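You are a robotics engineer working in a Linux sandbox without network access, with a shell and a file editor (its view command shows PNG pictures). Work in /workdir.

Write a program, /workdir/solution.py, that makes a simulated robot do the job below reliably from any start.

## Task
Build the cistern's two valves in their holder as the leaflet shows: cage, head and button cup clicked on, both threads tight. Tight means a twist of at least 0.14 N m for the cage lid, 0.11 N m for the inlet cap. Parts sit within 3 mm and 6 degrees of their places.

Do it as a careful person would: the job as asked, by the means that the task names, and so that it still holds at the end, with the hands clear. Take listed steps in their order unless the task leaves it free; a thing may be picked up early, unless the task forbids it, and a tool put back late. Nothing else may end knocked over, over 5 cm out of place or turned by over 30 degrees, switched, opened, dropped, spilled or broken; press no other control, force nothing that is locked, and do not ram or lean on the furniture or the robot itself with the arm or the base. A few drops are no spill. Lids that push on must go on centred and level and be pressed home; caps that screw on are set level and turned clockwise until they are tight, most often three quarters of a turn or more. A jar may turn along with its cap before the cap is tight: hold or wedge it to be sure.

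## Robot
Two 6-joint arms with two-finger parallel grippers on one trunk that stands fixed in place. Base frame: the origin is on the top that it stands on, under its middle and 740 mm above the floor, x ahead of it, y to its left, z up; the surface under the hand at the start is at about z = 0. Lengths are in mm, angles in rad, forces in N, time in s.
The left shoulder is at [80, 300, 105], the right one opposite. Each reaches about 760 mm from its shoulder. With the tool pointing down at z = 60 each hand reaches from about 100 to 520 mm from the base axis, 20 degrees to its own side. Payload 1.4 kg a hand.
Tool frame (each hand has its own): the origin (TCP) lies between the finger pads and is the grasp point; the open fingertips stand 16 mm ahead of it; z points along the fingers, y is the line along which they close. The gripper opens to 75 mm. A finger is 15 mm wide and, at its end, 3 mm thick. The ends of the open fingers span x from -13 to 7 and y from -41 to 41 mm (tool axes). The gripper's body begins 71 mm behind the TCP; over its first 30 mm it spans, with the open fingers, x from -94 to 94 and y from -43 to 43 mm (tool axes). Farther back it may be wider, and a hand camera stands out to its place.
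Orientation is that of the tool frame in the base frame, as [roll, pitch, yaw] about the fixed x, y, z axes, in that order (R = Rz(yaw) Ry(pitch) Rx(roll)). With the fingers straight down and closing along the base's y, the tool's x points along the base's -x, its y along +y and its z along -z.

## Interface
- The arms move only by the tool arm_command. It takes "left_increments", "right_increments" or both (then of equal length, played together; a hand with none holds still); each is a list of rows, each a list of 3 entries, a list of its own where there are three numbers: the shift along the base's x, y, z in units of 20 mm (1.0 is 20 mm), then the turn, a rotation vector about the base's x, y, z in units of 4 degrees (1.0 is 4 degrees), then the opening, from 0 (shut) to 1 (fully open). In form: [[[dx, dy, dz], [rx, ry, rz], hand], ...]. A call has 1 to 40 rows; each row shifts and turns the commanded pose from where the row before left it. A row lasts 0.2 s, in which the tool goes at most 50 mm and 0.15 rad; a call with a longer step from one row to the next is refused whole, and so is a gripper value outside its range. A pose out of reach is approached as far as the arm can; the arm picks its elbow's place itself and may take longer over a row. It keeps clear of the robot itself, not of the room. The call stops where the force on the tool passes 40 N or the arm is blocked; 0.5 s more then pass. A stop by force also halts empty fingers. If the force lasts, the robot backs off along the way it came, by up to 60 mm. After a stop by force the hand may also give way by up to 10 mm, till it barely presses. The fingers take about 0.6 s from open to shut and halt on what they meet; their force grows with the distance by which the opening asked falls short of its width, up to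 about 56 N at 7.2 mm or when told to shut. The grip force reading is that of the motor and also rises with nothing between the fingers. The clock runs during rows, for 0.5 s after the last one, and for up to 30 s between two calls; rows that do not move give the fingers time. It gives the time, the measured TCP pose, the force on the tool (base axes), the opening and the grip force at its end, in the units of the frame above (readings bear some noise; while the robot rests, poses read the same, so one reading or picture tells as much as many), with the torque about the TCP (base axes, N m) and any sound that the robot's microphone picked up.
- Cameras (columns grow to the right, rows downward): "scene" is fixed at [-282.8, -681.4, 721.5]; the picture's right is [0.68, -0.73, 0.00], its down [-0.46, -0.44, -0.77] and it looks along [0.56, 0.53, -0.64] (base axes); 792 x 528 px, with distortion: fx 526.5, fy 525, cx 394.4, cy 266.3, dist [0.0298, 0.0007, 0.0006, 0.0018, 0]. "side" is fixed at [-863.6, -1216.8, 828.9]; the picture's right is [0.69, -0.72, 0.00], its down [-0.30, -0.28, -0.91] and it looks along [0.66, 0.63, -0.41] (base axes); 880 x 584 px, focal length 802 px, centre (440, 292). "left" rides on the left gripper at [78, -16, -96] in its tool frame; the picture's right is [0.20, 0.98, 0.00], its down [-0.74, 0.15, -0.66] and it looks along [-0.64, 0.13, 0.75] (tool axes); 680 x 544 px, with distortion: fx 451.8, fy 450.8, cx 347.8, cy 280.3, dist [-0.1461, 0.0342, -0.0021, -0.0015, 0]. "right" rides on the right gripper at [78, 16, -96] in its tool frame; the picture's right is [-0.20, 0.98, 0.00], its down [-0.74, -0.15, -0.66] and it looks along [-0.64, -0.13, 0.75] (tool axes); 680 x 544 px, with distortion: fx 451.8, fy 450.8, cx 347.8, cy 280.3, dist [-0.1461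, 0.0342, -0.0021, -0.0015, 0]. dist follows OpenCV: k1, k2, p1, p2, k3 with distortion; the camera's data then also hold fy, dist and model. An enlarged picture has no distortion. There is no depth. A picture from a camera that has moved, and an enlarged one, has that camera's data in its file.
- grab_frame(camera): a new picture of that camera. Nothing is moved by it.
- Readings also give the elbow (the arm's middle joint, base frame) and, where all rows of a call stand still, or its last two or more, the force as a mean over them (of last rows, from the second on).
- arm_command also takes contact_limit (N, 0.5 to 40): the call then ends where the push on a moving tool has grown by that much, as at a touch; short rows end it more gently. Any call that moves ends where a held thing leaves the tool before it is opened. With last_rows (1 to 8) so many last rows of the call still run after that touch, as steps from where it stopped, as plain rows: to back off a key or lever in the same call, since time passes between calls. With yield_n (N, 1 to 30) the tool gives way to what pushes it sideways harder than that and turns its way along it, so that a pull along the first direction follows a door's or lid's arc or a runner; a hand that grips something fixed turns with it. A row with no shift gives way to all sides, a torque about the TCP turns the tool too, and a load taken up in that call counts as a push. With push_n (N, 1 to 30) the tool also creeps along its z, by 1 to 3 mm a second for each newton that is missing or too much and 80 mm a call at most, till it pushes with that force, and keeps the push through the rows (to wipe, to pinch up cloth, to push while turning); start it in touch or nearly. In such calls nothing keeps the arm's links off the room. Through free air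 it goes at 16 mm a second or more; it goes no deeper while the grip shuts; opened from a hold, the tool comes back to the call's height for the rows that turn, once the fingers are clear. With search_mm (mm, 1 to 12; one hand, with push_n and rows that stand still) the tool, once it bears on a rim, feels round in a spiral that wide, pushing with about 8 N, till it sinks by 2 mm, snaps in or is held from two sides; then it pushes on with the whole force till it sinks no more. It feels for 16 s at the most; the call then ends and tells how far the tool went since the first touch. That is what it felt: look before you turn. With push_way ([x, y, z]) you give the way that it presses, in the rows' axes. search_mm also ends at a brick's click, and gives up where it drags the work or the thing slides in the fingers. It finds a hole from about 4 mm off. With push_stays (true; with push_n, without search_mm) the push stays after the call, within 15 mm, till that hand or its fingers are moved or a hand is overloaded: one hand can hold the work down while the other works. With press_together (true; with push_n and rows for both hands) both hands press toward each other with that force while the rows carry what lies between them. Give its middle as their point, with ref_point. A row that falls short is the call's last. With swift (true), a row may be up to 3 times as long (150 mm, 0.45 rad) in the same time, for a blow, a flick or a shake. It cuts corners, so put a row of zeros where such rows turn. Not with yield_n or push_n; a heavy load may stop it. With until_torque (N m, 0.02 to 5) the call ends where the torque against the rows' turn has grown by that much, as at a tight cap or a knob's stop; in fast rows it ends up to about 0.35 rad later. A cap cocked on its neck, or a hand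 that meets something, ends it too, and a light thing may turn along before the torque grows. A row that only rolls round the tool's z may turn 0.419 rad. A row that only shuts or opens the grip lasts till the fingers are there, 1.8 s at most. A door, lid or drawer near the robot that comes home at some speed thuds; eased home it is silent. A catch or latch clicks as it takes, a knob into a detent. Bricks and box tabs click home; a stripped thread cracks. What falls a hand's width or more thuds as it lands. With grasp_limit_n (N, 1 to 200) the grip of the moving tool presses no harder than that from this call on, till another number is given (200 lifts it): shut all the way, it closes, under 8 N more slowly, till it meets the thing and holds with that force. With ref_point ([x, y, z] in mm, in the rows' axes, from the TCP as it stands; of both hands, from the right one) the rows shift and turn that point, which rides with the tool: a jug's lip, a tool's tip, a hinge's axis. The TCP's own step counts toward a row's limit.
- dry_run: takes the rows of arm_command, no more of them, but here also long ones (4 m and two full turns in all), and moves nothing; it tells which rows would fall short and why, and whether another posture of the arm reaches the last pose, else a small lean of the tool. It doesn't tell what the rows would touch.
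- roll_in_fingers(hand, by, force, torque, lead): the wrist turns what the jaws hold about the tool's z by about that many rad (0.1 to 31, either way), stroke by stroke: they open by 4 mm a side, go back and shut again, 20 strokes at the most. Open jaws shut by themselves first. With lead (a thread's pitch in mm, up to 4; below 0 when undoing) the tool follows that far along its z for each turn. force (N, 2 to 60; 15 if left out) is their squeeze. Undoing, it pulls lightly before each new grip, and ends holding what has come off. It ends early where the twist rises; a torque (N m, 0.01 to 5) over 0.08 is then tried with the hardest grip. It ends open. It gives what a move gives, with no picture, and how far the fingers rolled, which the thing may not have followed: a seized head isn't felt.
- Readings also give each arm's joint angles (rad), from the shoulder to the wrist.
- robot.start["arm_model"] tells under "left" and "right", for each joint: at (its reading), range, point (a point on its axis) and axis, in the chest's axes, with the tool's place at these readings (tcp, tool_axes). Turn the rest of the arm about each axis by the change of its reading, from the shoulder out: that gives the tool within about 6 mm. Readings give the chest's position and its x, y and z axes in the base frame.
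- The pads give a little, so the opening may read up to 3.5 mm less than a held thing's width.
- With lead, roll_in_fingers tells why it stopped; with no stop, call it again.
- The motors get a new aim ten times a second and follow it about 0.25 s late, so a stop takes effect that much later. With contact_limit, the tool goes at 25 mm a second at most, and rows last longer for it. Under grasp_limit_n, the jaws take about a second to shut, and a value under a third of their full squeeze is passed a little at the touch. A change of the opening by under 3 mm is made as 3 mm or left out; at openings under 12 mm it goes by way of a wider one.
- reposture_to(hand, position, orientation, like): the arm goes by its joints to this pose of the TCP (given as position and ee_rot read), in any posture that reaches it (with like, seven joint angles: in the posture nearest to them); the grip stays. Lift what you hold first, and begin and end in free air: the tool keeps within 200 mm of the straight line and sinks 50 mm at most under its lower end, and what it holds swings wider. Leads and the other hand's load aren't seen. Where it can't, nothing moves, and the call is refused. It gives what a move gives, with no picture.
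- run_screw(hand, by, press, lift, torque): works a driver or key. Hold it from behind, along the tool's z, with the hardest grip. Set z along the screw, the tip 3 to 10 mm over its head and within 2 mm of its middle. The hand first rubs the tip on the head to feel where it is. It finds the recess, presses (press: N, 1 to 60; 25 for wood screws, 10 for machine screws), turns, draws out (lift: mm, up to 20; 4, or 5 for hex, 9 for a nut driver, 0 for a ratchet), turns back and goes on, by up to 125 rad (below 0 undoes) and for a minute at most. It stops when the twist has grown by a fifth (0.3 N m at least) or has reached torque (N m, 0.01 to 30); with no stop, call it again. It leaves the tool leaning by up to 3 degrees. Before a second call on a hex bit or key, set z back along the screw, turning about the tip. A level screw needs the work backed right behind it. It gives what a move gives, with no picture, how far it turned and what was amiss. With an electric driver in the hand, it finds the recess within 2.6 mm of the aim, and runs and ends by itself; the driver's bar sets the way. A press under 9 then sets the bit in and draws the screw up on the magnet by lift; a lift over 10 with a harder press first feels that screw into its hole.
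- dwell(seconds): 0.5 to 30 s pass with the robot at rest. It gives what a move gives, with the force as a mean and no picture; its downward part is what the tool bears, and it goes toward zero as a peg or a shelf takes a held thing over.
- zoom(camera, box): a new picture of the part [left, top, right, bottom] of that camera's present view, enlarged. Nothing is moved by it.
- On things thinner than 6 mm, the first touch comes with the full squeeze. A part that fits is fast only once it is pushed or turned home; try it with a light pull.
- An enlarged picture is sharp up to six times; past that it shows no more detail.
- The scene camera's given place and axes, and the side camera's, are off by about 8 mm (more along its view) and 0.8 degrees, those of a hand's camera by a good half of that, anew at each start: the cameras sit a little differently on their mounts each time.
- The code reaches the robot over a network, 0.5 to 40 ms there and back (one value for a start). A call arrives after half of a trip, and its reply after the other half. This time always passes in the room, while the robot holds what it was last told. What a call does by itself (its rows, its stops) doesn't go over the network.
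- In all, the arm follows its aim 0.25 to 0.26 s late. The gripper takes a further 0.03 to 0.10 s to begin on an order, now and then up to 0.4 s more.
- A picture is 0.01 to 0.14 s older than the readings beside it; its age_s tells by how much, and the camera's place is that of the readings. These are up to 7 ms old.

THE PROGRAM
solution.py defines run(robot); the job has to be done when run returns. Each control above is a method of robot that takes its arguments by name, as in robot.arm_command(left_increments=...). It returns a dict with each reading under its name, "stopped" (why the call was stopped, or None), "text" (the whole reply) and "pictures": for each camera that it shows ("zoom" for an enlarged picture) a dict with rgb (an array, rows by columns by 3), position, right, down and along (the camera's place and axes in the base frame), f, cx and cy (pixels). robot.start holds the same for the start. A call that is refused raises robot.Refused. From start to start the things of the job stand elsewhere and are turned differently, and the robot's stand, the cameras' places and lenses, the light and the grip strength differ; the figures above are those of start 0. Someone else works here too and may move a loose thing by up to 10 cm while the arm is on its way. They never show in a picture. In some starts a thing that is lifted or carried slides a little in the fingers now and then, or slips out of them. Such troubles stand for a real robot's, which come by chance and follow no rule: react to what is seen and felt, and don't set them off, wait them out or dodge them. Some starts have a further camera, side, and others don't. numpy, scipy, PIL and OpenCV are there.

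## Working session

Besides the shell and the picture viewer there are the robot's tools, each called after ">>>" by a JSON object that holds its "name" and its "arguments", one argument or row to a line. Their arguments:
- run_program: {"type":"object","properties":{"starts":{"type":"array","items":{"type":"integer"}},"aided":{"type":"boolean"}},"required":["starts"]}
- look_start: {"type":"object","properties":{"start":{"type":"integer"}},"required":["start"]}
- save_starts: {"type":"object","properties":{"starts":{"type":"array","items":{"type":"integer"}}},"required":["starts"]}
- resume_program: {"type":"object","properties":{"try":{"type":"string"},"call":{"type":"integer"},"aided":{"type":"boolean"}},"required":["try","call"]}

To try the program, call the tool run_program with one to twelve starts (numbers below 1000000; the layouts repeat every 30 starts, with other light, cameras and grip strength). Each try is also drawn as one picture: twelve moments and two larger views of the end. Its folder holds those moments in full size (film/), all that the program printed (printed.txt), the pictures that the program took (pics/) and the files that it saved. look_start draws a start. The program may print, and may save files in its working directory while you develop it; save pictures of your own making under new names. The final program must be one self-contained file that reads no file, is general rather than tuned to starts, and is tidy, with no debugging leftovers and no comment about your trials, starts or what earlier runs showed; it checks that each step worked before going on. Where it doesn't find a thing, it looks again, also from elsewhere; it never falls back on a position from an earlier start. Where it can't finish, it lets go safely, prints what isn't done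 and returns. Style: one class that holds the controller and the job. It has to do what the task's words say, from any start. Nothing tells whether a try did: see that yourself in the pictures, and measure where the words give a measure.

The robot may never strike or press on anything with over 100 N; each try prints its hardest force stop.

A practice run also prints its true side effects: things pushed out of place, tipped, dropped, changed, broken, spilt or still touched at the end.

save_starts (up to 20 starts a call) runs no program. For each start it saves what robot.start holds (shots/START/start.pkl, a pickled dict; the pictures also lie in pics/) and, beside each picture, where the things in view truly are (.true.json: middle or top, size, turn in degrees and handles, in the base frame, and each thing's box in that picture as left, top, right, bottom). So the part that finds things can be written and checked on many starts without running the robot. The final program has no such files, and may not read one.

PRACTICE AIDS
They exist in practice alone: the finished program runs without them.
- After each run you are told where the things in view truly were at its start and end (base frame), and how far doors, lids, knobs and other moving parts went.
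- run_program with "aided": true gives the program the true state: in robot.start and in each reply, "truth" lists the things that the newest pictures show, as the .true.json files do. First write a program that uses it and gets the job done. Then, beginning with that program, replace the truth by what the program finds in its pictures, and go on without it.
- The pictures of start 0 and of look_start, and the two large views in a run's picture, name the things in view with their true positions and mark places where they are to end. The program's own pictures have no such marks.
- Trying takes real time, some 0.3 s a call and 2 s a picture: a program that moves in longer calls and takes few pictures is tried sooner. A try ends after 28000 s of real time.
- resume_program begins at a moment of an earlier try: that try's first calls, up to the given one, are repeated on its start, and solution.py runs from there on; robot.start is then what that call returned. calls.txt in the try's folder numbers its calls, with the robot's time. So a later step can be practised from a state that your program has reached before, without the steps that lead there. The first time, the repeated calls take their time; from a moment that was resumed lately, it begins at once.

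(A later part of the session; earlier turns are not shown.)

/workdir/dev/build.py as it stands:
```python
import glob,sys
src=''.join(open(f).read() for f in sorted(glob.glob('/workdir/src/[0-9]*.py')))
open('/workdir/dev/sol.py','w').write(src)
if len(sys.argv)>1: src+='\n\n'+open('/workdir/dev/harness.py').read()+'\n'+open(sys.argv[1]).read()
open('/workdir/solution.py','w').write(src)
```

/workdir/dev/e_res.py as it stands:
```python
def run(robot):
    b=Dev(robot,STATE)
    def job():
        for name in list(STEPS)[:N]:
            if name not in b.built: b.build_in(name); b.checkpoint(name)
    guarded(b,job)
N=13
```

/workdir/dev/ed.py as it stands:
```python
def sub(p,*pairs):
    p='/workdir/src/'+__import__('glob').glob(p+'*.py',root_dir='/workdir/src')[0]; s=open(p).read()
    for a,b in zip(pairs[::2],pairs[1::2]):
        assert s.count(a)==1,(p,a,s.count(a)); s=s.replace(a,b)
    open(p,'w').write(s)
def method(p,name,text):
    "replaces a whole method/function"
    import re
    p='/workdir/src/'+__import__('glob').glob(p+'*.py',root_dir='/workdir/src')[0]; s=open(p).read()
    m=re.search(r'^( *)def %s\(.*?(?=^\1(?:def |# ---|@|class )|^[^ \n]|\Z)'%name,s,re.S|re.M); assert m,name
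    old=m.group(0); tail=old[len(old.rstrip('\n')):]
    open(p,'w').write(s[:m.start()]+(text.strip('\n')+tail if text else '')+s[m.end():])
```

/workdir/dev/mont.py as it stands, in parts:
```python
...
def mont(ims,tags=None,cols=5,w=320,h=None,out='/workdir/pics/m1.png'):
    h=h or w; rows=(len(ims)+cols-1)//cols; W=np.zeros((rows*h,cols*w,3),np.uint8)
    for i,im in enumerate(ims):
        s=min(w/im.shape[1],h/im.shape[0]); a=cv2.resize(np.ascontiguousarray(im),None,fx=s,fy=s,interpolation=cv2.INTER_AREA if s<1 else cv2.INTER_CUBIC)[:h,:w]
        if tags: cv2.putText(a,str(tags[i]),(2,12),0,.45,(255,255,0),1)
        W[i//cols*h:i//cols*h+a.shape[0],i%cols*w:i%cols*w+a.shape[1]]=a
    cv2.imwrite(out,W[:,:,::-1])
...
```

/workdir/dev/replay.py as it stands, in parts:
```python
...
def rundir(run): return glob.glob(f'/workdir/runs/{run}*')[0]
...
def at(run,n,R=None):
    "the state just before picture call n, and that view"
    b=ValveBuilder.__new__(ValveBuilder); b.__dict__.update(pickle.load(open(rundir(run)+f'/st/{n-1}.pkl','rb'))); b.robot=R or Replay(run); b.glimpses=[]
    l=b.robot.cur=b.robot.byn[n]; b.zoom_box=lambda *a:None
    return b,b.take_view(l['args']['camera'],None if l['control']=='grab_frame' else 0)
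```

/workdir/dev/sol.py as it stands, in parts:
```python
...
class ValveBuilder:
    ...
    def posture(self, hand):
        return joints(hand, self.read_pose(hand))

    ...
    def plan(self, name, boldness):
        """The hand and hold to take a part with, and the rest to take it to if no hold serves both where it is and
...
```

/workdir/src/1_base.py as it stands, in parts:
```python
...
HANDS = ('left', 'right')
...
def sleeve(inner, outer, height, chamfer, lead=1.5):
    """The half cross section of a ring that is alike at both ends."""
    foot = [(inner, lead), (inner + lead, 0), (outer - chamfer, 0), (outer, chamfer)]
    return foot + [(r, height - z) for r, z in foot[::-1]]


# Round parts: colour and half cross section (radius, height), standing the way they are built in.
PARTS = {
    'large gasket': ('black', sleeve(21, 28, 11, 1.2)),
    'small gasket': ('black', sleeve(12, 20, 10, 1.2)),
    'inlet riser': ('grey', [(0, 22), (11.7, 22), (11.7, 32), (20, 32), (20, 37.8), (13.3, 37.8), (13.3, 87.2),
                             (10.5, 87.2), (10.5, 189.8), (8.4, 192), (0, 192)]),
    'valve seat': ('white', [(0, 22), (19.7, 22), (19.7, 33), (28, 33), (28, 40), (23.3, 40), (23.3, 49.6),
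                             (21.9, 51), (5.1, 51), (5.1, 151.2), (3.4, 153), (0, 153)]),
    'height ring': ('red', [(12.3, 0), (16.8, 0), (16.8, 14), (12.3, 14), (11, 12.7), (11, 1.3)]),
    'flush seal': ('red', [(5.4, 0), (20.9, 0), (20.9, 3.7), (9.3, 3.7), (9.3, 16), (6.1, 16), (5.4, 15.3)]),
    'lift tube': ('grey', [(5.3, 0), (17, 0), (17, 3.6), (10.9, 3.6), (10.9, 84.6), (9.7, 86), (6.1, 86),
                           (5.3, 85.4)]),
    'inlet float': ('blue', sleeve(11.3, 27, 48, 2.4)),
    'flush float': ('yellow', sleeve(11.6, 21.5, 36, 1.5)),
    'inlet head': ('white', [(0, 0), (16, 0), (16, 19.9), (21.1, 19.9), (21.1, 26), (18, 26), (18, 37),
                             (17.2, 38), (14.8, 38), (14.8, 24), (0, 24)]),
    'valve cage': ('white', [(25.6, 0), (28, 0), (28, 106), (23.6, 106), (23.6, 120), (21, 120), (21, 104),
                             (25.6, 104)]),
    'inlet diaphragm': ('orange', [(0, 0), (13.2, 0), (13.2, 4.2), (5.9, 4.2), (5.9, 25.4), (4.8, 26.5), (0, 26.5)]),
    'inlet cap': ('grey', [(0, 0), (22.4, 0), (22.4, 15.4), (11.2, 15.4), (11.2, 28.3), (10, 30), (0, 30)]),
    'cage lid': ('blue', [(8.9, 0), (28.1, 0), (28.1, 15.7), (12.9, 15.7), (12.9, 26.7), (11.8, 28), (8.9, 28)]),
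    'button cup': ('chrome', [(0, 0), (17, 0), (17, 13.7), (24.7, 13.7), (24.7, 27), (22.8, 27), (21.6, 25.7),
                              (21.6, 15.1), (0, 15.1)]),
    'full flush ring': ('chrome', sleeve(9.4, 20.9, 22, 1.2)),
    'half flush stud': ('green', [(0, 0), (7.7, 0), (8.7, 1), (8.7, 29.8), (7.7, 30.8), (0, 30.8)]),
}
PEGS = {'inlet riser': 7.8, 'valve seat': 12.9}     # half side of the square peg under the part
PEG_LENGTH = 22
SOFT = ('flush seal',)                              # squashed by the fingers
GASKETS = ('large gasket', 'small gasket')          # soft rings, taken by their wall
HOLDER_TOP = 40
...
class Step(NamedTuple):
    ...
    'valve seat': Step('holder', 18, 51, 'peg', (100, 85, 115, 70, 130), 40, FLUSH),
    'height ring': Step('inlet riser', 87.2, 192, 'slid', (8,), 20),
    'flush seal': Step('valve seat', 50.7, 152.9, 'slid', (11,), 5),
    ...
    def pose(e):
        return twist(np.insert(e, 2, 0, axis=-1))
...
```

View /workdir/pics/m1.png

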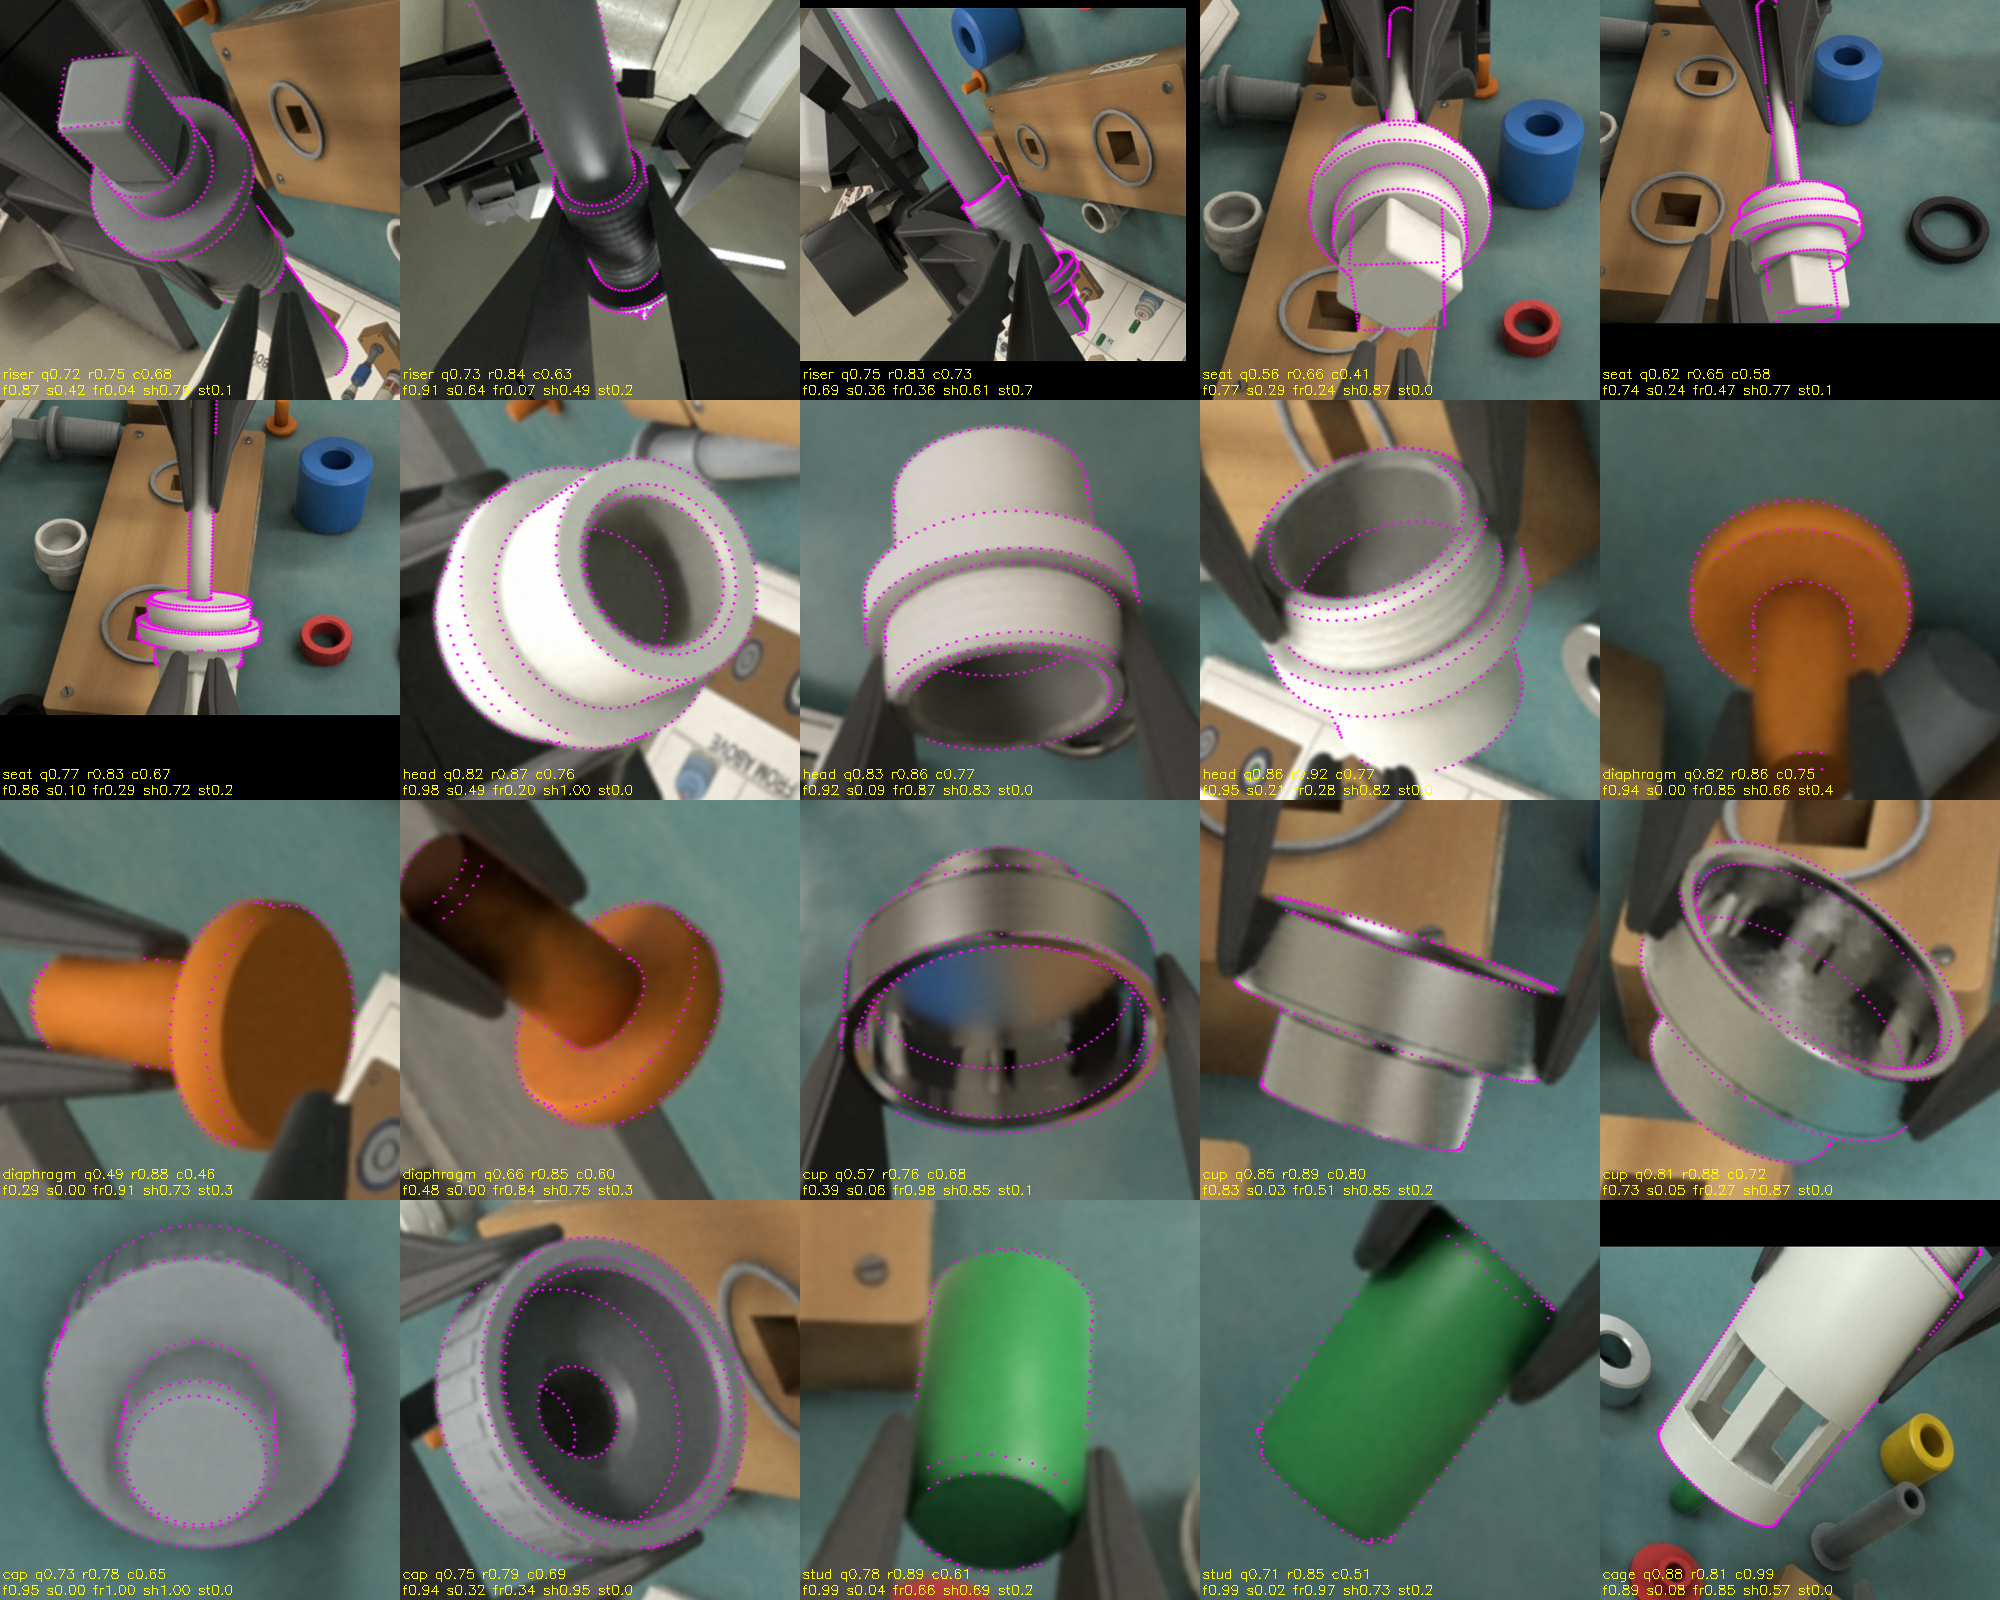

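```bash
cd /workdir/dev; export OMP_NUM_THREADS=1; python - <<'EOF'
from ed import *
s=open('/workdir/src/1_base.py').read()
a=s.index("PARTS = {"); b=s.index("PEGS = ")
s=s[:a]+'''PARTS = {
    'large gasket': ('black', sleeve(21, 28, 11, 1.2)),
    'small gasket': ('black', sleeve(12, 20, 10, 1.2)),
    'inlet riser': ('grey', [(0, 22), (11.6, 22), (11.6, 32.6), (20, 32.6), (20, 38), (13.2, 38), (13.2, 87.8),
                             (10.5, 87.8), (10.5, 190), (8.5, 192), (0, 192)]),
    'valve seat': ('white', [(0, 22), (20.3, 22), (20.3, 33.3), (28, 33.3), (28, 40.2), (23.4, 40.2), (23.4, 49.5),
                             (22, 51), (5.1, 51), (5.1, 151), (3.1, 153), (0, 153)]),
    'height ring': ('red', [(12.2, 0), (16.9, 0), (16.9, 14), (12.2, 14), (10.9, 12.7), (10.9, 1.3)]),
    'flush seal': ('red', [(5.6, 1.1), (6.7, 0), (21, 0), (21, 3.8), (9.3, 3.8), (9.3, 16), (6.4, 16), (5.6, 15.2)]),
    'lift tube': ('grey', [(5.5, 1.3), (6.8, 0), (17, 0), (17, 3.6), (11, 3.6), (11, 84.7), (9.7, 86), (6.3, 86),
                           (5.5, 85.2)]),
    'inlet float': ('blue', sleeve(11.3, 27, 48, 2.5, 1.8)),
    'flush float': ('yellow', sleeve(11.6, 21.5, 36, 1.5)),
    'inlet head': ('white', [(0, 19), (11, 19), (11, 1.3), (12.3, 0), (16, 0), (16, 20), (21, 20), (21, 26), (18, 26),
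                             (18, 37), (17, 38), (14.8, 38), (14.8, 25), (0, 25)]),
    'valve cage': ('white', [(24.1, 1.4), (25.5, 0), (28, 0), (28, 106), (24, 106), (24, 119), (23, 120), (20, 120),
                             (20, 104), (24.1, 104)]),
    'inlet diaphragm': ('orange', [(0, 0), (12.4, 0), (13.4, 1), (13.4, 4.2), (6, 4.2), (6, 25.6), (4.9, 26.7),
                                   (0, 26.7)]),
    'inlet cap': ('grey', [(0, 27), (7, 27), (7, 12.8), (18.5, 12.8), (18.5, 1.2), (19.7, 0), (22.5, 0), (22.5, 15),
                           (11, 15), (11, 28.6), (9.6, 30), (0, 30)]),
    'cage lid': ('blue', [(9, 12.6), (24.5, 12.6), (24.5, 1), (25.5, 0), (28, 0), (28, 15.5), (13, 15.5), (13, 26.8),
                          (11.8, 28), (9, 28)]),
    'button cup': ('chrome', [(0, 13), (13.5, 13), (13.5, 1.2), (14.7, 0), (16.8, 0), (16.8, 14), (25, 14), (25, 27),
                              (22.8, 27), (21.6, 25.8), (21.6, 15.1), (0, 15.1)]),
    'full flush ring': ('chrome', sleeve(9.4, 21, 22, 1.3, 1.3)),
    'half flush stud': ('green', [(0, 0), (7.5, 0), (8.9, 1.4), (8.9, 29.6), (7.5, 31), (0, 31)]),
}
'''+s[b:]
a=s.index("    'height ring': Step"); b=s.index("}",a)
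s=s[:a]+'''    'height ring': Step('inlet riser', 87.8, 192, 'slid', (8,), 20),
    'flush seal': Step('valve seat', 51, 153, 'slid', (11,), 5),
    'lift tube': Step('valve seat', 67, 153, 'slid', (45, 60, 72), 25),
    'inlet float': Step('inlet riser', 101.8, 192, 'slid', (28, 38), 20),
    'flush float': Step('lift tube', 3.6, 86, 'slid', (20, 28), 20),
    'inlet head': Step('inlet riser', 173, 192, 'click', (23, 33.5), 45),
    'valve cage': Step('valve seat', 40.2, 153, 'click', (75, 90, 60), 45),
    'inlet diaphragm': Step('inlet head', 25, 38, 'laid', (21,), 5),
    'inlet cap': Step('inlet head', 26, 51.7, 'thread', (8, 22.5), 20),
    'cage lid': Step('valve cage', 107, 120, 'thread', (8, 22.5), 20),
    'button cup': Step('cage lid', 15.5, 28, 'click', (19,), 45),
    'full flush ring': Step('button cup', 15.1, 27, 'laid', (19, 11), 20),
    'half flush stud': Step('full flush ring', 0, 22, 'laid', (28, 16), 15),
'''+s[b:]
s=s.replace("SOFT = ('flush seal',)                              #","SOFT = ('flush seal', 'inlet diaphragm')            #").replace("'inlet riser': 7.8,","'inlet riser': 7.7,")
open('/workdir/src/1_base.py','w').write(s)
EOF
python build.py e_res.py; python - <<'EOF'
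from replay import *
d=rundir('020_start0'); ims=[]; L=[]
for n in (104,244,252,255,264,269,273,303,352,391,403):
    f=glob.glob(d+'/v/%04d*'%n)
    if f: ims.append(cv2.imread(f[0])[:,:,::-1]); L.append(str(n))
mont(ims,L,4,440)
for run,n,name in(('020_start0',386,'button cup'),('020_start1',467,'half flush stud')):
    b,v=at(run,n); b.rng=np.random.default_rng(0); p=b.plan(name,.01) if 'button cup' in b.known and 0 else None
    print(run,b.robot.byn[n]['where'],{h:b.posture(h).round(2) for h in HANDS},b.known[name].pose[:3,3].round(),list(b.last_seen))
EOF
```

```text
020_start0 ['pick', 'make_way', 'observe', 'take_view', 'take_view'] {'left': array([-0.06, -0.15,  1.54,  1.32, -0.37,  1.54]), 'right': array([ 1.31,  0.34,  1.62,  1.12, -0.07,  0.  ])} [184. 282.   0.] ['inlet head', 'valve cage', 'large gasket', 'valve seat', 'lift tube']
020_start1 ['pick', 'make_way', 'observe', 'take_view', 'take_view'] {'left': array([-0.36,  0.22,  1.36,  1.25,  0.89,  0.13]), 'right': array([ 0.46, -0.18,  1.95,  1.36, -0.48,  1.73])} [  71. -109.    0.] []
```

View /workdir/pics/m1.png

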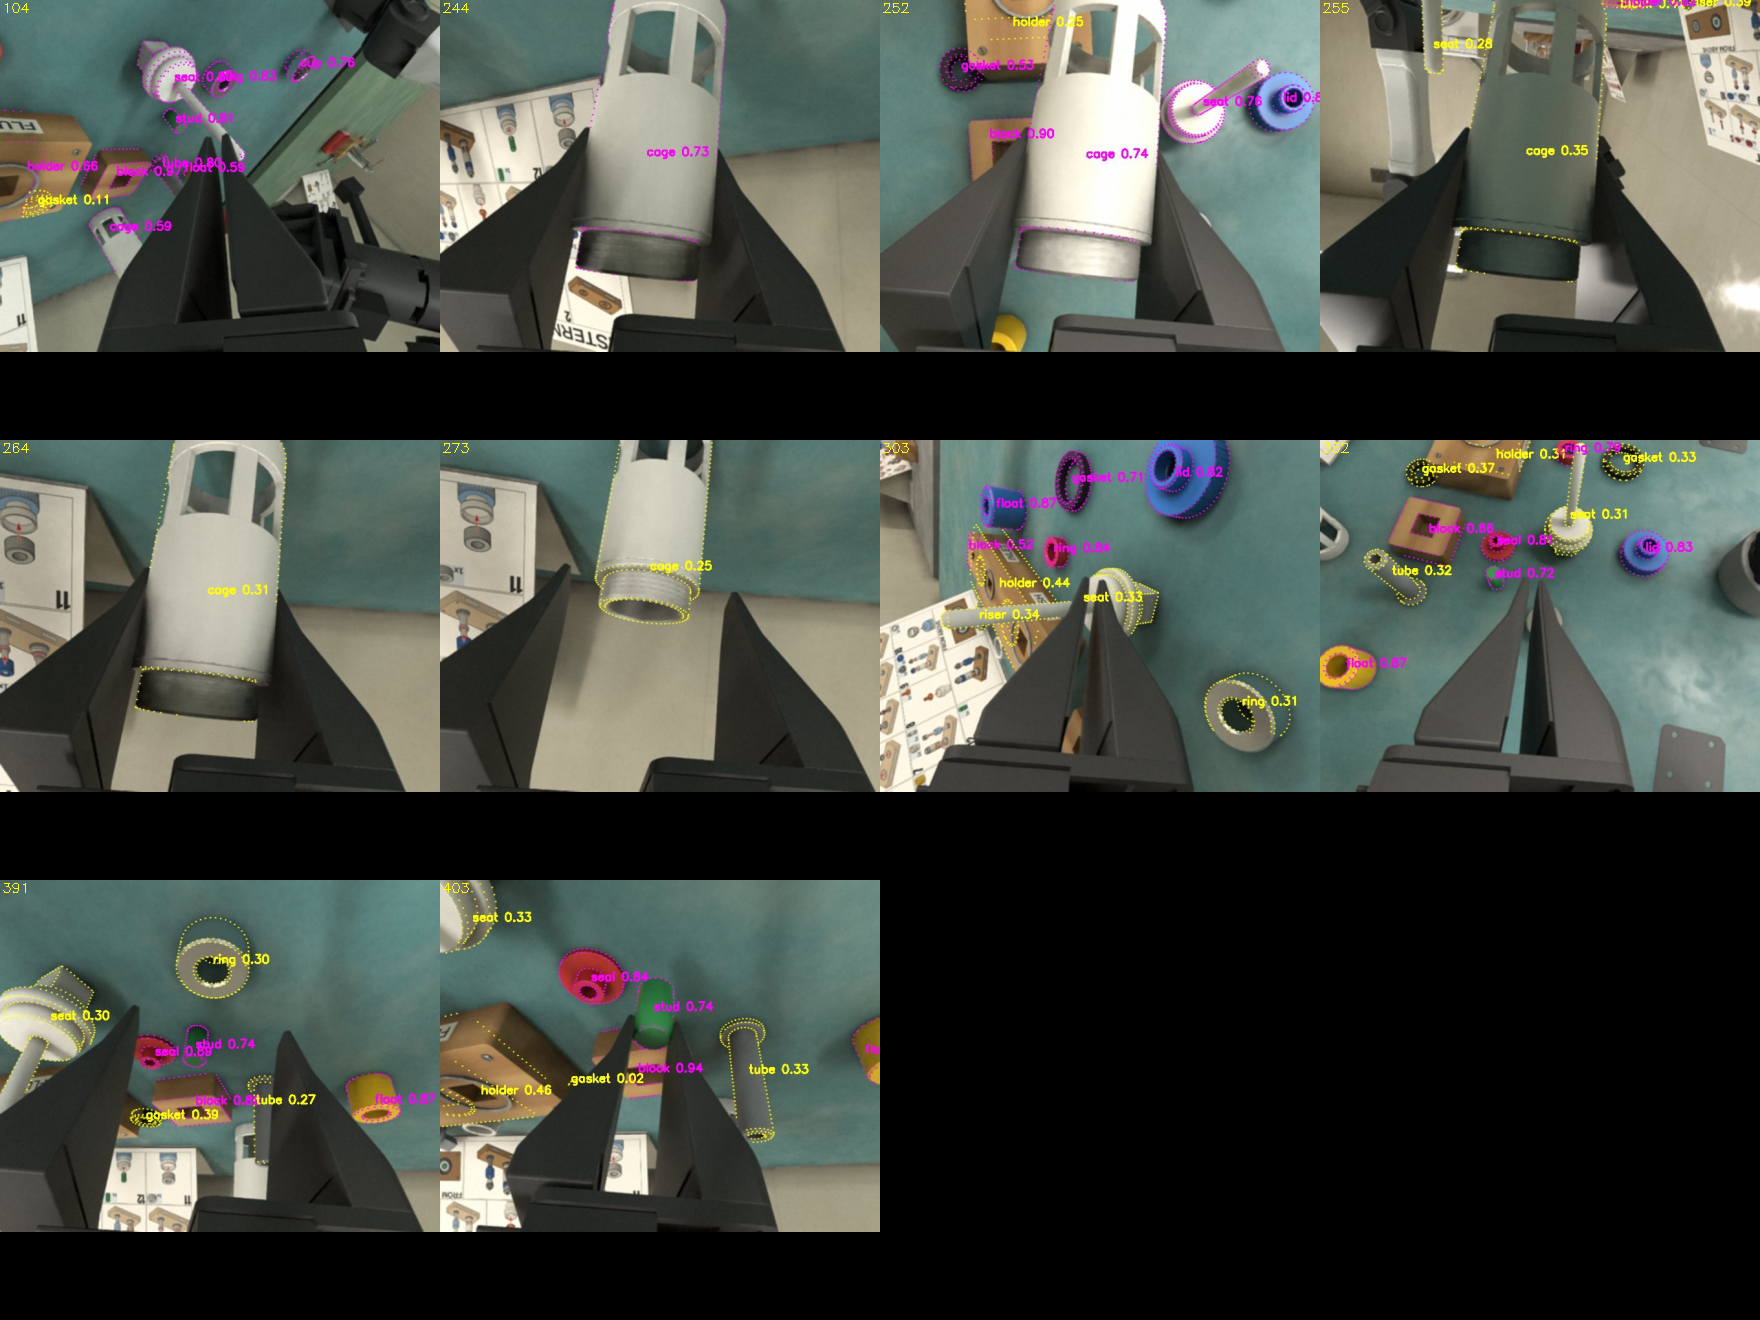

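```bash
cd /workdir; wc -l src/*.py; ls dev runs
```

```text
   290 src/1_base.py
   367 src/2_shapes.py
   199 src/3_more.py
   168 src/4_core.py
   451 src/5_see.py
   131 src/6_plan.py
   256 src/7_act.py
  1862 total
dev:
__pycache__
arm1.py
arm2.py
ba.py
ba0.pkl
ba1.py
ba2.pkl
ba2.py
ba2cams.pkl
build.py
cr.py
e_job.py
e_res.py
e_show.py
e_survey.py
ed.py
exp.py
fing.pkl
fing.py
fr.py
harness.py
hv.py
kin.py
lg.py
mont.py
mv.py
obs.pkl
prof.pkl
prof2.py
refine.py
refine2.py
replay.py
res.sh
sol.py
t1.py
t10.py
t11.py
t12.py
t13.py
t14.py
t15.py
t16.py
t17.py
t18.py
t19.py
t2.py
t3.py
t4.py
t5.py
t6.py
t7.py
t8.py
t9.py
vis0.py

runs:
003_start1
004_start1
005_start1
006_start1
007_start1
008_start0
008_start2
008_start20
008_start21
008_start5
008_start6
009_start20
010_start0
011_start0
012_start0
013_start0
014_start0
015_start0
016_start0
017_start0
018_start0
019_start0
019_start1
020_start0
020_start1
```

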